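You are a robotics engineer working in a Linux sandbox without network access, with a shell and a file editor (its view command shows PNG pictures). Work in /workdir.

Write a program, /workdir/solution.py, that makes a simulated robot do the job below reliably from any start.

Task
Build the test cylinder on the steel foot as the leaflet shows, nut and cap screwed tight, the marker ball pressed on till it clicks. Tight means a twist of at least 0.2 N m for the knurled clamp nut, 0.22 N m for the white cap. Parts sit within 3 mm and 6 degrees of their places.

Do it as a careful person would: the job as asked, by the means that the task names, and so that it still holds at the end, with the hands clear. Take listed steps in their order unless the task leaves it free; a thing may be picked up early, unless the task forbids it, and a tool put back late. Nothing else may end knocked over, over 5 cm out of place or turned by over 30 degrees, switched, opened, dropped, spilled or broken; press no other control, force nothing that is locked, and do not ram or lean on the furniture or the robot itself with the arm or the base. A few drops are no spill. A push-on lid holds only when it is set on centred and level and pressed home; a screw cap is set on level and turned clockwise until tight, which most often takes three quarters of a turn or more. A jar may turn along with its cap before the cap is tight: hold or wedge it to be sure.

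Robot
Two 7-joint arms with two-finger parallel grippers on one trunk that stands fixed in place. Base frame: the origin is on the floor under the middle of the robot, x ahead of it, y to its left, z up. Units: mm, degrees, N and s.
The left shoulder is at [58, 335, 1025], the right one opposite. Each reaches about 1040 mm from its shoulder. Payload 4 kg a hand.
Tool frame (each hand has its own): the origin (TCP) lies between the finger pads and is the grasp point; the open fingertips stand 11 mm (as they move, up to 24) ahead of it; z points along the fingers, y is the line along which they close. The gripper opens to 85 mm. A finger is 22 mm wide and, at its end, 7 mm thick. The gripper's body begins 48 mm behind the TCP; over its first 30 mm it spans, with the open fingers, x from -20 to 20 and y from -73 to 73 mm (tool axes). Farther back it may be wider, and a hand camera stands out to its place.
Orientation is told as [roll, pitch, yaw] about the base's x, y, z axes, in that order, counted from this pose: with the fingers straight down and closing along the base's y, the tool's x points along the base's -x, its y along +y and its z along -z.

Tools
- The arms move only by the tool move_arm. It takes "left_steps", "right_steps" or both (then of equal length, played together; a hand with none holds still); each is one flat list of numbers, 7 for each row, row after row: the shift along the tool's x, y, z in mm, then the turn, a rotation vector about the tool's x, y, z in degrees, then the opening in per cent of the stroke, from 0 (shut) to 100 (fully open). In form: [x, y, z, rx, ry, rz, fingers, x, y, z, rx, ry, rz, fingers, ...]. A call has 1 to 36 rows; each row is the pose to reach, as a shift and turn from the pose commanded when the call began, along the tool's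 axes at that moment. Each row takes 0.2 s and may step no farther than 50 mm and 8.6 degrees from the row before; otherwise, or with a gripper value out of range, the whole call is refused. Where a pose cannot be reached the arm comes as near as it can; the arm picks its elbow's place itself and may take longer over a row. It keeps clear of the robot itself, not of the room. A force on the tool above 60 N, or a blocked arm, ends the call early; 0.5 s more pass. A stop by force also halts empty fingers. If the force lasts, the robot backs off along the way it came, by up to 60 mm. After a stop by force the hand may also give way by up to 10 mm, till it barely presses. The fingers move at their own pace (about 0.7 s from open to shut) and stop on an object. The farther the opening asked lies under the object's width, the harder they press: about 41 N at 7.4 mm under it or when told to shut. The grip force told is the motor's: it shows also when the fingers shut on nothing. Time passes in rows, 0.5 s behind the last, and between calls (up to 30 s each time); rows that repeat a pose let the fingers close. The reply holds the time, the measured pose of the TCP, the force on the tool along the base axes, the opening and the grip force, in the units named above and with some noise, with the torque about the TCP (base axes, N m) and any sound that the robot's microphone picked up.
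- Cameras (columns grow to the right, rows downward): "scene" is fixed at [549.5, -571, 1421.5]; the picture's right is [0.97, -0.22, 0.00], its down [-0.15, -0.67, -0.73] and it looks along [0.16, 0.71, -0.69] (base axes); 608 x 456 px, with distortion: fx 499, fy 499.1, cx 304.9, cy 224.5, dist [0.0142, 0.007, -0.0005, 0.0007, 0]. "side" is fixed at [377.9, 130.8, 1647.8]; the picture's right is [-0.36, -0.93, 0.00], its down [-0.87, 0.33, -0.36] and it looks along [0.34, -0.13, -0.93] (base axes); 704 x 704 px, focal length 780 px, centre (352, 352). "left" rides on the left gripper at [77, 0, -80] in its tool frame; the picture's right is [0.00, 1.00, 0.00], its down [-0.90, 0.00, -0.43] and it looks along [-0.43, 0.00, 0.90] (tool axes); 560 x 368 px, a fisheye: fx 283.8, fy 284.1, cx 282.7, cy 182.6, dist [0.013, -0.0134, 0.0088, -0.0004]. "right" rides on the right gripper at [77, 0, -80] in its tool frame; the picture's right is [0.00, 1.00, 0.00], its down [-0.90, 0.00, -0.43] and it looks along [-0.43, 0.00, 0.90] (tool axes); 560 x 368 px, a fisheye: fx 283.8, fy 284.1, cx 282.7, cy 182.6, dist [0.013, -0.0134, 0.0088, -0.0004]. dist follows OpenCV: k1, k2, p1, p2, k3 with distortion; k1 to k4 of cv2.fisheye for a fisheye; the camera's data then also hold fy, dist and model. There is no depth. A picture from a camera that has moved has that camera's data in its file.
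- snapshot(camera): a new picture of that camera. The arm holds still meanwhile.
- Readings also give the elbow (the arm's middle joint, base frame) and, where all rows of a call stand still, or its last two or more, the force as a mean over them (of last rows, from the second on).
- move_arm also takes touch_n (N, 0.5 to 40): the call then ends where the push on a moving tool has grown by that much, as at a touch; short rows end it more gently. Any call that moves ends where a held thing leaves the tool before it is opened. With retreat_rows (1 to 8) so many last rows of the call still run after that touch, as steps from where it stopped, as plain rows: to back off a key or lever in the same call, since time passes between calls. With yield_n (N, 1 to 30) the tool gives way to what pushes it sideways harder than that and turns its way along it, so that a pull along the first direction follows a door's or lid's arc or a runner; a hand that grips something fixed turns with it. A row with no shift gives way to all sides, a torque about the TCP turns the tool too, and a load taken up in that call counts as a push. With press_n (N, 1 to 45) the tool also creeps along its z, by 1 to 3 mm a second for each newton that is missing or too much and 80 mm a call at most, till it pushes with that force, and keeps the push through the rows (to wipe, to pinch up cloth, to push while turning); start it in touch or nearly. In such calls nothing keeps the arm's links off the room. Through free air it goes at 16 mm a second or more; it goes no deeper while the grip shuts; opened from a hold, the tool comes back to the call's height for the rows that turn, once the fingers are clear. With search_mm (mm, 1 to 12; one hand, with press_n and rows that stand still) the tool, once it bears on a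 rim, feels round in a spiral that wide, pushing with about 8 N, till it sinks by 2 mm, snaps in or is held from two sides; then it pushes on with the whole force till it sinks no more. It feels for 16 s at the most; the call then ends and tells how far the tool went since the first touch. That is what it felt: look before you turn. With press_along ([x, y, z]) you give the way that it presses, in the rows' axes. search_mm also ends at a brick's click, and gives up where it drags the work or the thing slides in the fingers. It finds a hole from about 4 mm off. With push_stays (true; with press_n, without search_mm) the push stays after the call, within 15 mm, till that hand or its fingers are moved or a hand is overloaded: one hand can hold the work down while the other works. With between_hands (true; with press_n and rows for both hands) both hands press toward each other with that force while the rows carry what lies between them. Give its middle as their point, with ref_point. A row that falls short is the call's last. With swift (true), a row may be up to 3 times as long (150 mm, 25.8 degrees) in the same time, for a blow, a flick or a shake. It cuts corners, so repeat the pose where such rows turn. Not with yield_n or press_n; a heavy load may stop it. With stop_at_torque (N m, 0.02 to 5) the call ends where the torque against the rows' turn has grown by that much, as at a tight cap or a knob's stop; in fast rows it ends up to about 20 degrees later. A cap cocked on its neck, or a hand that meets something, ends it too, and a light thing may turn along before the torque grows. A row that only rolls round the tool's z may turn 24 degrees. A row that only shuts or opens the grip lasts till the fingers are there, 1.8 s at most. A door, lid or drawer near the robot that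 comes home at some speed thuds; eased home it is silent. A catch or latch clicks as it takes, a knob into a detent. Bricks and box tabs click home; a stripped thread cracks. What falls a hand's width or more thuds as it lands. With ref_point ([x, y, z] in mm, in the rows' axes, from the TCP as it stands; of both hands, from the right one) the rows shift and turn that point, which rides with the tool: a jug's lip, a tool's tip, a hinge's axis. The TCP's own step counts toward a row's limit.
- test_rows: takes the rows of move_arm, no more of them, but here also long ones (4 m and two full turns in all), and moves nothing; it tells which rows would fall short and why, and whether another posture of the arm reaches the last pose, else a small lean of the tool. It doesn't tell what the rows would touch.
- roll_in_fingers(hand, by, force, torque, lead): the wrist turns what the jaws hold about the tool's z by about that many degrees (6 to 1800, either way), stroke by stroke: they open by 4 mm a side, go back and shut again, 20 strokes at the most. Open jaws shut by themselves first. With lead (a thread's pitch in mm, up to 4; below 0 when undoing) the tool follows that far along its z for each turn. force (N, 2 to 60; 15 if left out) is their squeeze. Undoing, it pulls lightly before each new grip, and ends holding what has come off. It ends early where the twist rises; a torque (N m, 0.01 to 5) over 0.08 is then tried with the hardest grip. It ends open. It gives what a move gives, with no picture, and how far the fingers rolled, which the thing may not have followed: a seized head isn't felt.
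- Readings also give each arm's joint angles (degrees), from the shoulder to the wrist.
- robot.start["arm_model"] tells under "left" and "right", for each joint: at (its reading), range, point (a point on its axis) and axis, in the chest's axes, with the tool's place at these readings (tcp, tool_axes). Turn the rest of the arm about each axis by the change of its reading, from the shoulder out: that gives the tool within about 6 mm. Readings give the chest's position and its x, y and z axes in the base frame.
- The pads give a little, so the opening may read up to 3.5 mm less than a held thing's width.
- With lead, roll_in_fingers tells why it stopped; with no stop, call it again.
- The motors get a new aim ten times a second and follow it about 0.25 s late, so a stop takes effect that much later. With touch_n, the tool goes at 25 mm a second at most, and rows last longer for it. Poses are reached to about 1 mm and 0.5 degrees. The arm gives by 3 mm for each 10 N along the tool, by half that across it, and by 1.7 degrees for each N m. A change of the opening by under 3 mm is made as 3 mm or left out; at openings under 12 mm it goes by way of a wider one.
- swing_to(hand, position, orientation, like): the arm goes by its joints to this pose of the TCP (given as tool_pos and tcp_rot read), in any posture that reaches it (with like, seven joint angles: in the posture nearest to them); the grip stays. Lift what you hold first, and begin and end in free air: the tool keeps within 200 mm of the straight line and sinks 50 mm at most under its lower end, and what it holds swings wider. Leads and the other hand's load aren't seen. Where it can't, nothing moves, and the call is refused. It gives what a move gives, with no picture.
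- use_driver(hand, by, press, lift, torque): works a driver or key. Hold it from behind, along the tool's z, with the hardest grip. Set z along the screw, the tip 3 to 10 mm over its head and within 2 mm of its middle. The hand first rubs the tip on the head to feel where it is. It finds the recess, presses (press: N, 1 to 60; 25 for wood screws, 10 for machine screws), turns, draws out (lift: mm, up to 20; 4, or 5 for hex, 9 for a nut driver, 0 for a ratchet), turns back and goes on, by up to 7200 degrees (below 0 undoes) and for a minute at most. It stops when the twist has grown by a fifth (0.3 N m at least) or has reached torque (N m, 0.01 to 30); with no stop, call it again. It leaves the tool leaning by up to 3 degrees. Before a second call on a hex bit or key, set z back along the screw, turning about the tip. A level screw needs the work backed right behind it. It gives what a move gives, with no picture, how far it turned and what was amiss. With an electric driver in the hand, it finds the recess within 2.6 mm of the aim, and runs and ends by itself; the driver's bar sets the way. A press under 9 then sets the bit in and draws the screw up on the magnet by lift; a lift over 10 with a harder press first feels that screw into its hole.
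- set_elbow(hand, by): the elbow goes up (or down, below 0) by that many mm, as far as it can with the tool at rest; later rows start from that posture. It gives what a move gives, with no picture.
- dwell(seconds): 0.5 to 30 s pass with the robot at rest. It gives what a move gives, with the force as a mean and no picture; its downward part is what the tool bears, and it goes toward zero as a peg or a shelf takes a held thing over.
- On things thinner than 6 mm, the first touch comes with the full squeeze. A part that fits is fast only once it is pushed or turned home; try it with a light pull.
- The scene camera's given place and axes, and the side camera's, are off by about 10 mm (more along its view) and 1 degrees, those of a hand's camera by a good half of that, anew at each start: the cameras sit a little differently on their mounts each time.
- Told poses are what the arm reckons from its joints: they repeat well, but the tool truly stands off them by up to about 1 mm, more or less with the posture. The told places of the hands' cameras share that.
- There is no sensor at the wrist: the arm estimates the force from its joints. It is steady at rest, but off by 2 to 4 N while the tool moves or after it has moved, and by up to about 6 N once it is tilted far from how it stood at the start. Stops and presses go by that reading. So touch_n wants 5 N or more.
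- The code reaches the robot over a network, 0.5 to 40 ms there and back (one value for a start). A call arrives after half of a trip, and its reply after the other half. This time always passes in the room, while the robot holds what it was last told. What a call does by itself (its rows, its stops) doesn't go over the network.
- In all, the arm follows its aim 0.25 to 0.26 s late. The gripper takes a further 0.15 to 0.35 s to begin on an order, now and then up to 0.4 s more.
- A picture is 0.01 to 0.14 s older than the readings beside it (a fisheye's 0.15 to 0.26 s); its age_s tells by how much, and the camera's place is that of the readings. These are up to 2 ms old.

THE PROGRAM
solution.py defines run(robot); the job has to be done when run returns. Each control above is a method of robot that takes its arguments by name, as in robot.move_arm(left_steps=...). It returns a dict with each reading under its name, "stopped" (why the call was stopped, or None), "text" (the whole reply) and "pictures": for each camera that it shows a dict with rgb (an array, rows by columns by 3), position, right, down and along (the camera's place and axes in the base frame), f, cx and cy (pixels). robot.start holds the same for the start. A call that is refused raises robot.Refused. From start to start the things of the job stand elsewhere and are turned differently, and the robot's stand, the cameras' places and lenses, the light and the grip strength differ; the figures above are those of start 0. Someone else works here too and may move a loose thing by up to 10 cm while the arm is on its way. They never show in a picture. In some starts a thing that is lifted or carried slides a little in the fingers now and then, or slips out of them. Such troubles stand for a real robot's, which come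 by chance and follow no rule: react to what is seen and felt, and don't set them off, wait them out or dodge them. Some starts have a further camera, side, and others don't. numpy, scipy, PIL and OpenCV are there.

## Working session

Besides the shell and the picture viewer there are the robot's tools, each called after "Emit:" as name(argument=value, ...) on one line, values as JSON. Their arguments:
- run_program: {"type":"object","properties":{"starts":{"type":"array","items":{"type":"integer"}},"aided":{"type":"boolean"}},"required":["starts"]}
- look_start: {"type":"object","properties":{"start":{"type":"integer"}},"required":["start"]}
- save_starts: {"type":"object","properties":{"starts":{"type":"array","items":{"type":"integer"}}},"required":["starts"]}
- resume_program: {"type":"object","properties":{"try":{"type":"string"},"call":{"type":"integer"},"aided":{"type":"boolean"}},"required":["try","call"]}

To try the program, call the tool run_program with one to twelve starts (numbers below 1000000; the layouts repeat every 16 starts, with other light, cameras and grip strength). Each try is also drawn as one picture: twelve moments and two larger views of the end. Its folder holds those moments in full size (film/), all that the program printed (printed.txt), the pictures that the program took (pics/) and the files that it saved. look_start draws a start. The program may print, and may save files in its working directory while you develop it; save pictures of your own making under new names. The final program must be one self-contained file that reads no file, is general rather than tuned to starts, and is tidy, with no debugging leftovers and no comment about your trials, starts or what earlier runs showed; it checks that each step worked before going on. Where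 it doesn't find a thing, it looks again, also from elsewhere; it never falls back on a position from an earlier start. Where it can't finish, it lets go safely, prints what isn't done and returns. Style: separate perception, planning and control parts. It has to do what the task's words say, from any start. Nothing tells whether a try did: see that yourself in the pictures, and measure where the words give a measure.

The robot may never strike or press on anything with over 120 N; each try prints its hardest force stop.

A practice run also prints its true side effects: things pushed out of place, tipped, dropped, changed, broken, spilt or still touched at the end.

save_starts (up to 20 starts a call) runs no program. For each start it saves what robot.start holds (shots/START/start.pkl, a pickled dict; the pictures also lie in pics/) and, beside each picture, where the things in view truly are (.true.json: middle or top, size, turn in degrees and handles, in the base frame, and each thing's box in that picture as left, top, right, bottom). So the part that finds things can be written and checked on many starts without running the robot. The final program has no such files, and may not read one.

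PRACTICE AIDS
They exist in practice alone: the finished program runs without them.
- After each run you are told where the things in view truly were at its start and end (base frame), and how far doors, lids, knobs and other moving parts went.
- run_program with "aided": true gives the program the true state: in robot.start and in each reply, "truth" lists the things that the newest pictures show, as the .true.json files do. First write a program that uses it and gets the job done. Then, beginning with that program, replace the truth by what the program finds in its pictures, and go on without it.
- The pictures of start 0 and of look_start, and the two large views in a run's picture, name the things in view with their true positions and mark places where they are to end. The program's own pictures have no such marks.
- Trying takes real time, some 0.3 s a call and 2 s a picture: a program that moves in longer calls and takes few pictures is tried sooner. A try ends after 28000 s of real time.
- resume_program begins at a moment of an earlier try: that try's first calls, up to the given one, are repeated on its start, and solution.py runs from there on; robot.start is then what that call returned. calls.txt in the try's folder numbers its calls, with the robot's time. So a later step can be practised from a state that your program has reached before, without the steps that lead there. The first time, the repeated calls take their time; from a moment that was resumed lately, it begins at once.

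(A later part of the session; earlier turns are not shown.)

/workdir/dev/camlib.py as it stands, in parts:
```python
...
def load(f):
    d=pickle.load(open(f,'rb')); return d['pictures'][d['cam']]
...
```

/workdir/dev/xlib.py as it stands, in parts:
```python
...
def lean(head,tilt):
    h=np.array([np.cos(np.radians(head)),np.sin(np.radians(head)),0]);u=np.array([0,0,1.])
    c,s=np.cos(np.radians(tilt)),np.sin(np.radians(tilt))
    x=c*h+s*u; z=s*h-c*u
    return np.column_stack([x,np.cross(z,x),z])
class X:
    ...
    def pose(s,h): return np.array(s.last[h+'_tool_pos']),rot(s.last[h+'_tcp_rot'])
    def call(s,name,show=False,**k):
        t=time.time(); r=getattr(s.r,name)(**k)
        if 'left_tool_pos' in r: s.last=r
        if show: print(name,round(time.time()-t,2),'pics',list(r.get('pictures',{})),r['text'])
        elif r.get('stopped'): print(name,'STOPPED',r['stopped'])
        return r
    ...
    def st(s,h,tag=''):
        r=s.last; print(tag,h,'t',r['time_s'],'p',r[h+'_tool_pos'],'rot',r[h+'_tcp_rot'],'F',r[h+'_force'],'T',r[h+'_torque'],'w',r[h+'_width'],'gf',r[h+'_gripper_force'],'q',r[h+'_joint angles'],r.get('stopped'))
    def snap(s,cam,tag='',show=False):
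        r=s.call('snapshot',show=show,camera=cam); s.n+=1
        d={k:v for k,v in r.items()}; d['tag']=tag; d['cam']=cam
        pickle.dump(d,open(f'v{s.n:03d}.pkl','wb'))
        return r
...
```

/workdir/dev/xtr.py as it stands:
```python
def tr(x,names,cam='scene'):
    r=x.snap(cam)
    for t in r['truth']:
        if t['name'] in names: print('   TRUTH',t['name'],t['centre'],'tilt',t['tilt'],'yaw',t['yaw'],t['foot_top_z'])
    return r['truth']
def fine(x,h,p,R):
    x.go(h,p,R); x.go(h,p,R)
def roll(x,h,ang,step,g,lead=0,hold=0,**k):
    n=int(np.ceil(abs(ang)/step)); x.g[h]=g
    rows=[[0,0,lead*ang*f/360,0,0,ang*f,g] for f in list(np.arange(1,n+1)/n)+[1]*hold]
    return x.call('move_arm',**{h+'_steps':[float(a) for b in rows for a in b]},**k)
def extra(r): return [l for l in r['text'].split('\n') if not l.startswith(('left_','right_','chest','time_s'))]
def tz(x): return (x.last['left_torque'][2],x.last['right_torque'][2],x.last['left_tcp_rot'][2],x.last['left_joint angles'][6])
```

```bash
cd /workdir; P=runs/003_start0/pics; python3 dev/mont.py /tmp/a.png 3 1 $P/011_left.png $P/014_left.png $P/020_left.png $P/023_left.png $P/027_left.png $P/042_left.png $P/064_left.png $P/086_left.png $P/108_left.png $P/120_left.png $P/130_left.png $P/137_left.png; cat dev/mont.py
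```

```text
import sys,glob
from PIL import Image, ImageDraw
def mont(files,out,cols=3,scale=1.0,crop=None):
    ims=[Image.open(f).convert('RGB') for f in files]
    if crop: ims=[i.crop(crop) for i in ims]
    ims=[i.resize((int(i.width*scale),int(i.height*scale)),Image.LANCZOS) for i in ims]
    w=max(i.width for i in ims);h=max(i.height for i in ims)
    W=Image.new('RGB',(w*cols,h*((len(ims)+cols-1)//cols)))
    for k,i in enumerate(ims):
        ImageDraw.Draw(i).text((3,3),files[k].split('/')[-1],fill=(255,255,0))
        W.paste(i,(w*(k%cols),h*(k//cols)))
    W.save(out)
if __name__=='__main__':
    out=sys.argv[1];cols=int(sys.argv[2]);scale=float(sys.argv[3]);a=sys.argv[4:];crop=None
    if a[0].startswith('c='): crop=tuple(map(int,a[0][2:].split(',')));a=a[1:]
    mont(a,out,cols,scale,crop)
```

View /tmp/a.png

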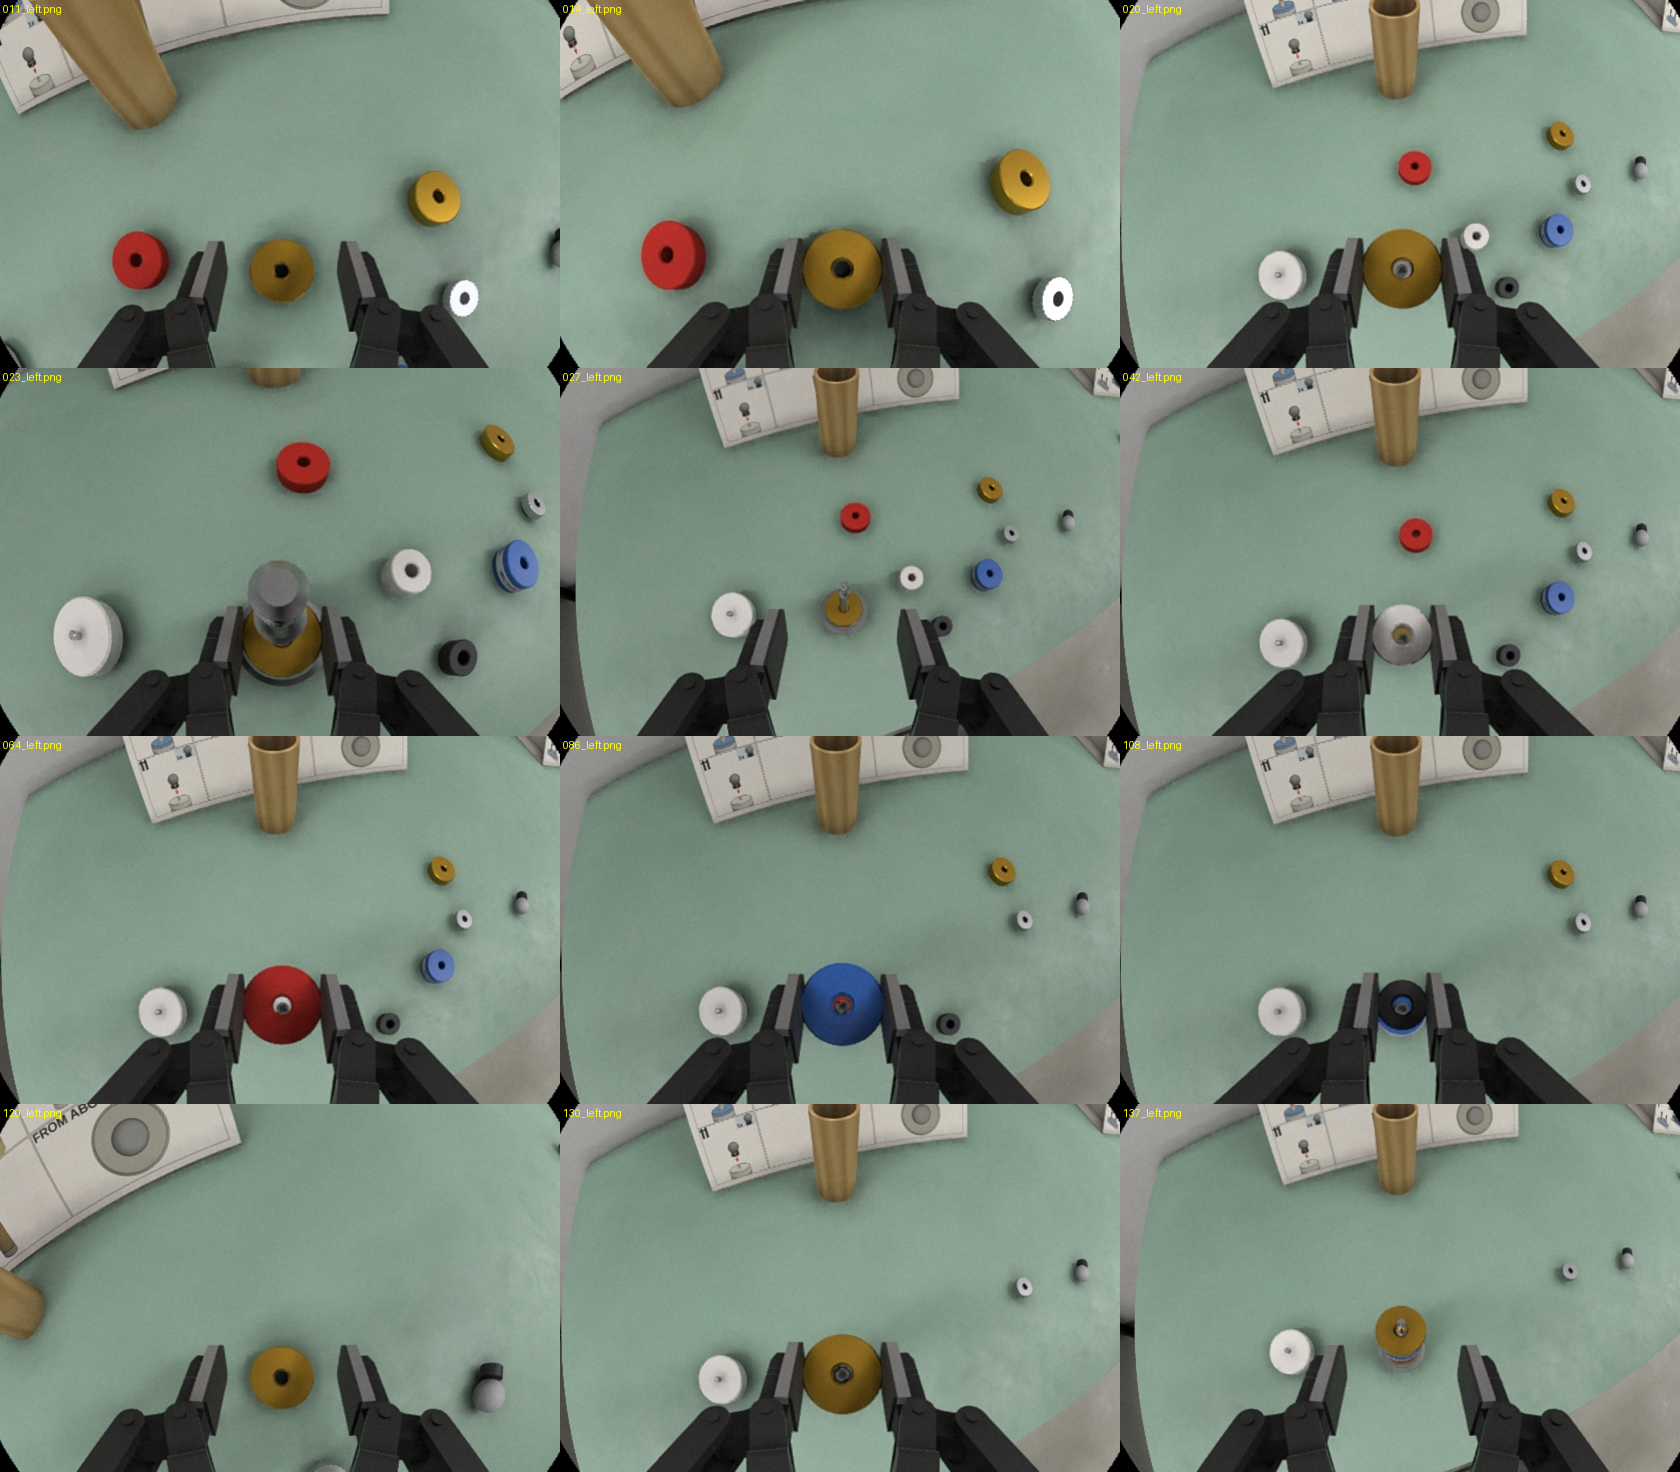

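```bash
cd /workdir; cat > /tmp/lay.py <<'E'
import json,glob,numpy as np
SH={'L':np.array([58,335.]),'R':np.array([58,-335.])}
import cv2
W=np.full((4*330,4*400,3),255,np.uint8)
col={'steel foot':(90,90,90),'brass weight':(0,160,200),'white spacer':(200,200,200),'red damper':(0,0,255),'blue logger':(255,0,0),'black spacer':(0,0,0),'knurled clamp nut':(150,120,120),'wooden sleeve':(60,120,180),'white cap':(220,200,220),'marker ball':(0,180,0)}
for s in range(16):
    T={}
    for f in glob.glob(f'shots/{s}/pics/*.true.json'):
        for t in json.load(open(f))['things']: T[(t['name'],tuple(t['centre']))]=t
    o=[]
    ox,oy=(s%4)*400,(s//4)*330
    px=lambda c:(int(ox+200-c[1]/3),int(oy+320-(c[0]-300)/3))
    cv2.rectangle(W,(ox,oy),(ox+399,oy+329),(0,0,0)); cv2.putText(W,str(s),(ox+5,oy+20),0,.6,(0,0,0))
    for (n,c),t in sorted(T.items()):
        if n in col:
            o.append('%s %d/%d'%(n.split()[0][:5]+n.split()[-1][:2],*[np.linalg.norm(np.array(c[:2])-SH[h]) for h in 'LR']))
            cv2.circle(W,px(c),int(t['size'][0]/6),col[n],-1)
        else: print('   other',n,c,t['size'],t['yaw'],t['tilt'])
    print(s,' | '.join(o))
cv2.imwrite('/tmp/a.png',W)
E
python3 /tmp/lay.py; sed -n 1,30p runs/003_start0/calls.txt
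```

```text
0 blacksp 609/658 | bluelo 683/645 | brasswe 746/753 | brasswe 816/721 | knurlnu 752/654 | markeba 822/605 | redda 738/821 | steelfo 618/762 | whiteca 626/870 | whitesp 661/721 | woodesl 865/925
1 blacksp 675/922 | bluelo 856/876 | brasswe 568/751 | brasswe 703/610 | knurlnu 724/870 | markeba 596/828 | redda 815/667 | steelfo 649/715 | whiteca 545/899 | whitesp 703/671 | woodesl 1016/695
2 blacksp 700/1058 | bluelo 713/970 | brasswe 681/754 | brasswe 795/852 | knurlnu 606/683 | markeba 610/764 | redda 731/844 | steelfo 624/986 | whiteca 543/929 | whitesp 655/636 | woodesl 768/600
3 blacksp 744/828 | bluelo 667/954 | brasswe 577/884 | brasswe 956/714 | knurlnu 745/882 | markeba 673/707 | redda 787/696 | steelfo 675/590 | whiteca 663/879 | whitesp 676/835 | woodesl 819/603
4 blacksp 533/824 | bluelo 834/911 | brasswe 742/643 | brasswe 916/732 | knurlnu 747/575 | markeba 675/679 | redda 647/731 | steelfo 526/716 | whiteca 663/875 | whitesp 864/484 | woodesl 785/813
5 blacksp 546/857 | bluelo 843/911 | brasswe 758/671 | brasswe 635/861 | knurlnu 632/770 | markeba 884/704 | redda 724/591 | steelfo 686/740 | whiteca 882/821 | whitesp 824/684 | woodesl 893/644
6 blacksp 632/898 | bluelo 699/829 | brasswe 609/750 | brasswe 668/744 | knurlnu 534/793 | markeba 601/812 | redda 777/829 | steelfo 650/602 | whiteca 785/959 | whitesp 883/705 | woodesl 724/568
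7 blacksp 701/943 | bluelo 584/612 | brasswe 501/856 | brasswe 687/697 | knurlnu 632/569 | markeba 912/637 | redda 832/648 | steelfo 625/810 | whiteca 789/785 | whitesp 762/632 | woodesl 844/759
8 blacksp 691/847 | bluelo 615/654 | brasswe 694/512 | brasswe 740/832 | knurlnu 581/703 | markeba 790/638 | redda 726/751 | steelfo 688/596 | whiteca 602/902 | whitesp 834/782 | woodesl 880/739
9 blacksp 787/732 | bluelo 670/817 | brasswe 742/536 | brasswe 781/800 | knurlnu 694/759 | markeba 670/589 | redda 892/725 | steelfo 538/789 | whiteca 717/686 | whitesp 637/642 | woodesl 870/849
10 blacksp 792/1007 | bluelo 580/703 | brasswe 613/634 | brasswe 770/1046 | knurlnu 662/929 | markeba 746/604 | redda 669/707 | steelfo 713/665 | whiteca 675/860 | whitesp 797/572 | woodesl 785/747
11 blacksp 499/803 | bluelo 767/802 | brasswe 817/604 | brasswe 649/791 | knurlnu 697/626 | markeba 726/732 | redda 768/521 | steelfo 812/693 | whiteca 709/933 | whitesp 986/725 | woodesl 890/697
12 blacksp 611/860 | bluelo 698/912 | brasswe 634/766 | brasswe 929/693 | knurlnu 568/870 | markeba 532/720 | redda 1044/758 | steelfo 622/678 | whiteca 715/760 | whitesp 721/645 | woodesl 773/602
13 blacksp 726/1042 | bluelo 665/899 | brasswe 682/539 | brasswe 672/842 | knurlnu 786/870 | markeba 545/793 | redda 746/671 | steelfo 564/653 | whiteca 535/842 | whitesp 700/761 | woodesl 820/727
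14 blacksp 565/758 | bluelo 631/809 | brasswe 777/691 | brasswe 700/1003 | knurlnu 544/634 | markeba 602/849 | redda 746/941 | steelfo 585/969 | whiteca 798/898 | whitesp 599/729 | woodesl 891/869
   other processor module (595.0, -555.0, 749.0) [22.0, 38.0, 19.0] -90.0 0
   other sensor board (580.0, -640.0, 747.0) [41.0, 41.0, 14.0] -96.0 0
15 blacksp 633/954 | bluelo 535/900 | brasswe 590/670 | brasswe 643/803 | knurlnu 551/741 | markeba 669/597 | redda 899/856 | steelfo 498/774 | whiteca 799/826 | whitesp 737/718 | woodesl 797/694
1 2.7 s move_arm
2 5.5 s move_arm
3 8.2 s move_arm
4 11.1 s move_arm
5 14.4 s move_arm
6 16.5 s move_arm
7 17.3 s move_arm
8 17.3 s snapshot
9 19.2 s move_arm
10 20.8 s move_arm
11 20.9 s snapshot
12 22.4 s move_arm
13 23.9 s move_arm
14 24.6 s move_arm
15 25.4 s move_arm
16 25.4 s snapshot
17 31.9 s move_arm
18 31.9 s snapshot
19 33.1 s move_arm
20 34.0 s move_arm
21 35.9 s move_arm
22 35.9 s snapshot
23 36.0 s snapshot
24 39.4 s move_arm
25 41.5 s move_arm
26 42.4 s move_arm
27 42.4 s snapshot
28 44.3 s move_arm
29 46.2 s move_arm
30 46.2 s snapshot
```

View /tmp/a.png

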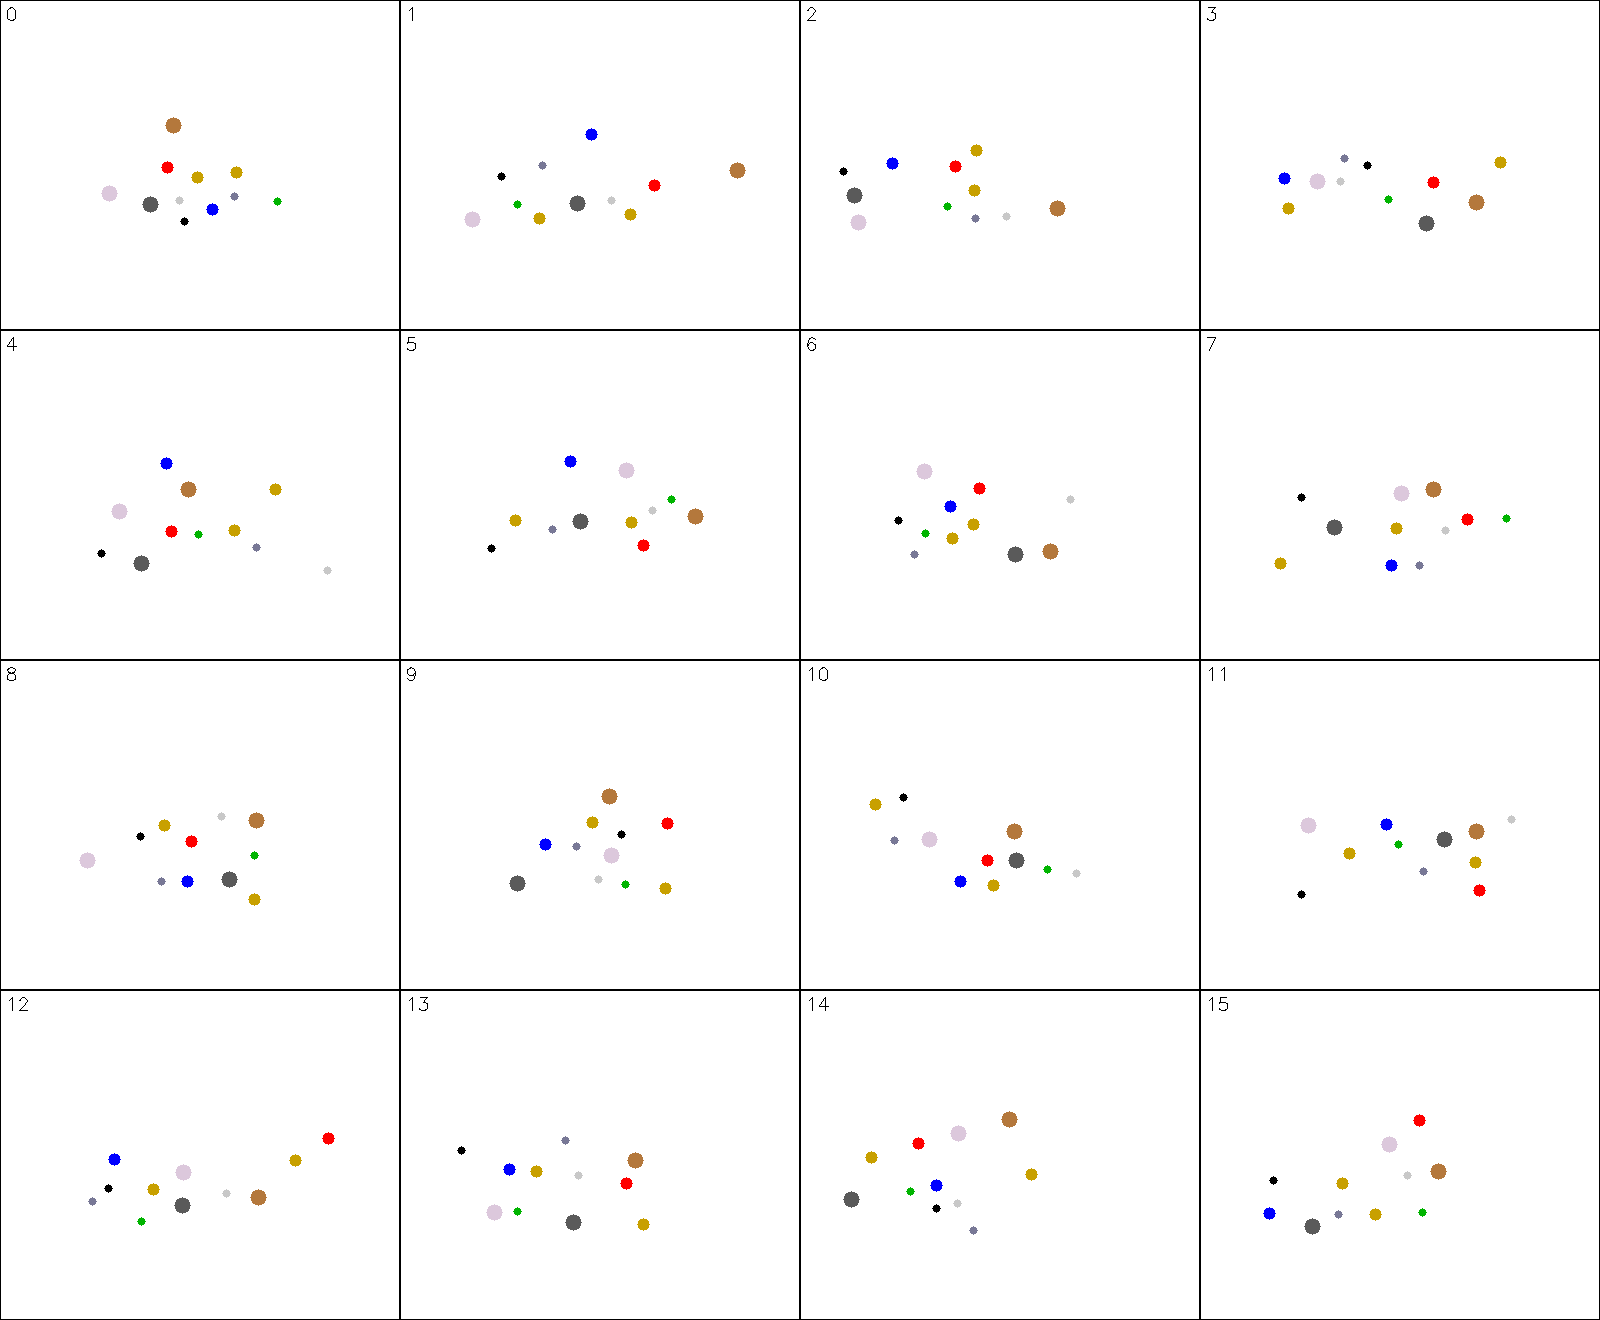

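```bash
cd /workdir; grep -E "^(down|over|placed)" runs/003_start0/printed.txt | sed -E 's/ F .* q / q /' | cut -c1-200; for r in 005 006 007; do echo $r; grep -E " right t " runs/${r}_start0/printed.txt | sed -E 's/ F .* q / q /' | cut -c1-200; done
```

```text
down left t 19.2 p [720.8, 8.9, 766.4] rot [-0.4, 45.0, 163.7] q [33.2, 57.3, 5.2, 90.8, -32.3, -13.6, 18.4] None
over left t 25.4 p [639.6, 150.2, 927.0] rot [0.3, 45.1, 162.2] q [8.2, 28.8, -11.3, 114.5, -24.8, -8.8, 28.2] None
placed left t 31.9 p [640.6, 150.3, 792.0] rot [-0.3, 45.2, 161.7] q [2.2, 49.3, -20.5, 117.7, -17.8, -32.4, 27.9] stopped in row 29 (left hand): the force on the tool changed by as much as was asked;
down left t 44.3 p [651.5, 59.7, 766.2] rot [-0.5, 45.2, -159.9] q [79.2, 83.5, 76.2, 92.5, -71.6, 31.7, -16.4] None
over left t 53.2 p [640.5, 151.5, 926.1] rot [0.1, 44.9, 162.0] q [4.9, 29.4, -15.8, 114.2, -37.0, -9.8, 41.5] None
placed left t 55.5 p [641.2, 151.2, 898.3] rot [0.0, 45.2, 162.0] q [0.8, 34.0, -21.8, 115.6, -34.5, -16.4, 41.2] stopped in row 8 (left hand): the force on the tool changed by as much as was asked; t
down left t 65.7 p [749.8, 92.8, 765.9] rot [-0.2, 45.1, -148.9] q [64.6, 90.6, 85.7, 69.2, -63.0, 47.0, -37.8] None
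over left t 73.7 p [641.7, 150.7, 925.6] rot [0.0, 44.6, 161.9] q [4.9, 29.6, -15.9, 113.7, -39.5, -9.4, 44.1] None
placed left t 75.9 p [641.2, 150.3, 897.2] rot [0.2, 44.9, 162.2] q [2.0, 33.9, -20.1, 115.4, -33.0, -15.5, 39.1] stopped in row 8 (left hand): the force on the tool changed by as much as was asked; t
down left t 86.2 p [624.0, -32.0, 765.8] rot [-0.4, 44.9, 146.8] q [17.4, 56.3, -23.1, 104.8, -26.9, -27.7, 39.6] None
over left t 94.2 p [640.4, 151.1, 925.2] rot [0.0, 45.0, 162.2] q [4.1, 29.7, -17.2, 114.2, -40.1, -10.7, 44.7] None
placed left t 98.7 p [640.7, 150.9, 840.8] rot [0.0, 44.9, 161.7] q [-2.7, 43.4, -27.3, 117.0, -29.4, -26.4, 40.3] stopped in row 19 (left hand): the force on the tool changed by as much as was asked;
down left t 107.1 p [587.2, 50.1, 766.0] rot [-0.3, 45.0, 151.5] q [6.7, 55.6, -29.9, 119.0, -23.2, -39.9, 38.4] None
over left t 114.9 p [641.2, 150.3, 926.8] rot [0.5, 45.1, 162.8] q [3.5, 29.8, -17.9, 114.1, -41.1, -10.9, 45.4] None
placed left t 118.6 p [640.8, 150.9, 861.3] rot [-0.3, 45.0, 161.8] q [-2.5, 40.4, -27.2, 116.6, -33.5, -23.7, 43.1] stopped in row 15 (left hand): the force on the tool changed by as much as was aske
down left t 130.3 p [735.5, -105.1, 765.0] rot [-0.3, 45.0, 152.1] q [36.4, 62.8, 3.5, 75.0, -50.7, -3.8, 43.5] None
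over left t 139.4 p [640.6, 150.7, 925.1] rot [0.0, 44.9, 161.9] q [0.6, 30.5, -22.0, 114.0, -47.5, -12.2, 53.5] None
placed left t 142.6 p [641.4, 150.7, 875.3] rot [-0.1, 45.1, 162.2] q [-4.7, 39.3, -30.5, 116.1, -39.6, -23.2, 49.4] stopped in row 12 (left hand): the force on the tool changed by as much as was aske
down left t 153.3 p [662.8, -96.8, 766.2] rot [0.4, 45.3, 144.8] q [19.7, 61.1, -25.9, 90.4, -41.8, -20.8, 57.7] None
over left t 161.7 p [639.4, 151.1, 925.7] rot [0.5, 45.0, 162.3] q [-1.4, 30.8, -24.5, 114.2, -49.0, -13.0, 55.5] None
placed left t 164.0 p [640.7, 151.7, 898.5] rot [-0.1, 45.0, 161.9] q [-3.8, 35.4, -28.5, 115.4, -43.5, -18.7, 52.0] stopped in row 9 (left hand): the force on the tool changed by as much as was asked
005
 right t 176.9 p [638.8, 140.3, 781.3] rot [0.2, 62.0, -140.7] q [62.1, 67.5, 36.2, 100.3, -167.2, 46.4, 138.5] None
 right t 178.3 p [638.5, 141.7, 762.5] rot [0.3, 62.0, -141.1] q [62.0, 69.9, 35.3, 99.2, -169.7, 46.8, 139.7] None
hold right t 180.0 p [639.0, 141.2, 762.7] rot [0.3, 61.8, -141.1] q [62.0, 69.8, 35.3, 99.2, -169.5, 46.6, 139.6] None
 right t 309.7 p [639.5, 141.1, 762.7] rot [-0.4, 61.8, -141.8] q [61.9, 69.8, 35.4, 99.1, -169.3, 46.6, 139.0] None
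006
 right t 334.2 p [576.9, 92.1, 805.5] rot [-0.4, 61.7, -141.9] q [65.4, 62.0, 37.2, 116.7, -168.8, 55.8, 141.6] None
 right t 335.7 p [561.0, 49.6, 789.8] rot [0.7, 79.8, -134.1] q [51.1, 76.7, 26.4, 121.3, -175.0, 97.6, 155.6] None
 right t 337.1 p [518.5, -0.7, 948.8] rot [0.0, 80.0, -134.9] q [52.5, 52.5, 38.2, 141.3, -159.3, 96.4, 154.7] None
 right t 371.7 p [625.0, 59.7, 954.7] rot [-179.9, 75.0, 75.3] q [28.1, 72.6, 26.6, 91.6, -138.6, 112.5, 148.7] None
 right t 372.9 p [625.1, 45.8, 924.2] rot [179.5, 63.1, 74.3] q [20.6, 82.2, 13.2, 82.3, -136.1, 116.9, 157.5] stopped in row 2 (right hand): the arm was blocked (forearm on something outside); the co
 right t 374.4 p [559.8, 0.1, 879.8] rot [125.8, 89.9, 0.6] q [27.6, 68.7, 18.0, 123.9, -145.6, 109.1, 172.8] None
007
swung right t 394.1 p [520.3, -100.2, 1020.2] rot [0.5, 60.0, -140.8] q [-26.8, 18.2, -49.1, 133.6, 20.5, -23.6, 2.3] None
 right t 398.6 p [638.7, 141.7, 764.7] rot [0.0, 61.9, -141.3] q [25.3, 67.0, -21.7, 97.8, -7.7, -45.5, 25.1] None
 right t 399.4 p [639.9, 141.2, 762.7] rot [-0.1, 61.9, -140.9] q [24.9, 67.3, -21.8, 97.6, -6.6, -45.3, 24.9] None
hold right t 401.2 p [639.7, 141.3, 762.8] rot [-0.2, 61.9, -141.0] q [24.8, 67.3, -21.9, 97.6, -6.6, -45.3, 24.9] None
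 right t 496.9 p [568.5, 83.8, 962.9] rot [0.4, 61.8, -140.5] q [20.6, 35.4, -25.8, 116.8, -17.2, -33.8, 26.2] None
 right t 503.5 p [651.1, -228.7, 801.5] rot [-0.3, -0.2, -46.8] q [-1.8, 55.6, -24.6, 68.9, 23.7, 60.5, 108.2] None
shut right t 507.3 p [651.3, -227.1, 765.4] rot [0.1, 0.1, -46.8] q [-1.8, 58.5, -24.0, 70.1, 24.5, 56.3, 107.6] None
 right t 514.2 p [606.9, 115.0, 958.5] rot [1.0, 82.2, -139.9] q [4.3, 65.9, -54.3, 114.9, -2.5, -68.4, 49.1] None
over right t 516.4 p [636.6, 141.7, 949.6] rot [-1.6, 81.8, -142.4] q [6.3, 67.9, -53.8, 106.9, -2.7, -62.7, 49.6] None
press right t 522.0 p [637.2, 141.4, 941.1] rot [-0.3, 82.1, -141.3] q [6.8, 69.0, -52.9, 106.7, -1.6, -63.9, 49.2] stopped in row 9 (right hand): the force on the tool changed by as much as was asked
press right t 524.4 p [637.7, 141.4, 935.7] rot [0.8, 82.1, -140.4] q [7.2, 69.4, -52.2, 106.6, -1.1, -64.5, 48.7] stopped in row 9 (right hand): the force on the tool changed by as much as was asked;
press right t 526.7 p [637.5, 141.5, 934.3] rot [2.8, 82.5, -138.2] q [7.4, 69.5, -51.6, 106.6, -0.3, -64.7, 48.2] stopped in row 8 (right hand): the force on the tool changed by as much as was asked;
press right t 529.1 p [637.9, 141.7, 933.9] rot [1.9, 83.6, -139.2] q [7.6, 70.3, -51.2, 106.4, 1.1, -66.2, 47.5] None
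```

```bash
cd /workdir; cat > dev/e7.py <<'E'
def both(x,T,hold=1):
    rows={}
    n=max(len(x.rows(h,*T[h],100)) for h in T)
    for h in T:
        p0,Ra=x.pose(h); p,R=T[h]; d=Ra.T@(np.array(p,float)-p0); rv=np.degrees(Ro.from_matrix(Ra.T@R).as_rotvec())
        rows[h+'_steps']=[float(a) for f in list(np.arange(1,n+1)/n)+[1]*hold for a in (*(d*f),*(rv*f),100)]
    x.call('move_arm',**rows)
    for h in T: x.st(h); x.snap(h)
def run(robot):
    x=X(robot); t0=time.time(); S={'left':1,'right':-1}
    way={h:-np.sign(robot.start[h+'_joint angles'][6])*S[h] for h in S}
    print(way)
    both(x,{h:([600,240*S[h],960],lean(180,0)) for h in S})
    both(x,{h:([600,240*S[h],960],lean(90*way[h],0)) for h in S})
    both(x,{h:([660,240*S[h],960],lean(0,10)) for h in S})
    both(x,{h:([700,320*S[h],940],lean(0,45)) for h in S})
    both(x,{h:([680,140*S[h],940],lean(-35*S[h],45)) for h in S})
    both(x,{h:([520,520*S[h],1000],lean(20*S[h],45)) for h in S})
    x.snap('scene'); print(time.time()-t0, t0)
E
cat dev/xlib.py dev/xplan.py dev/xtr.py dev/e7.py > solution.py
```

```text
(no output)
```

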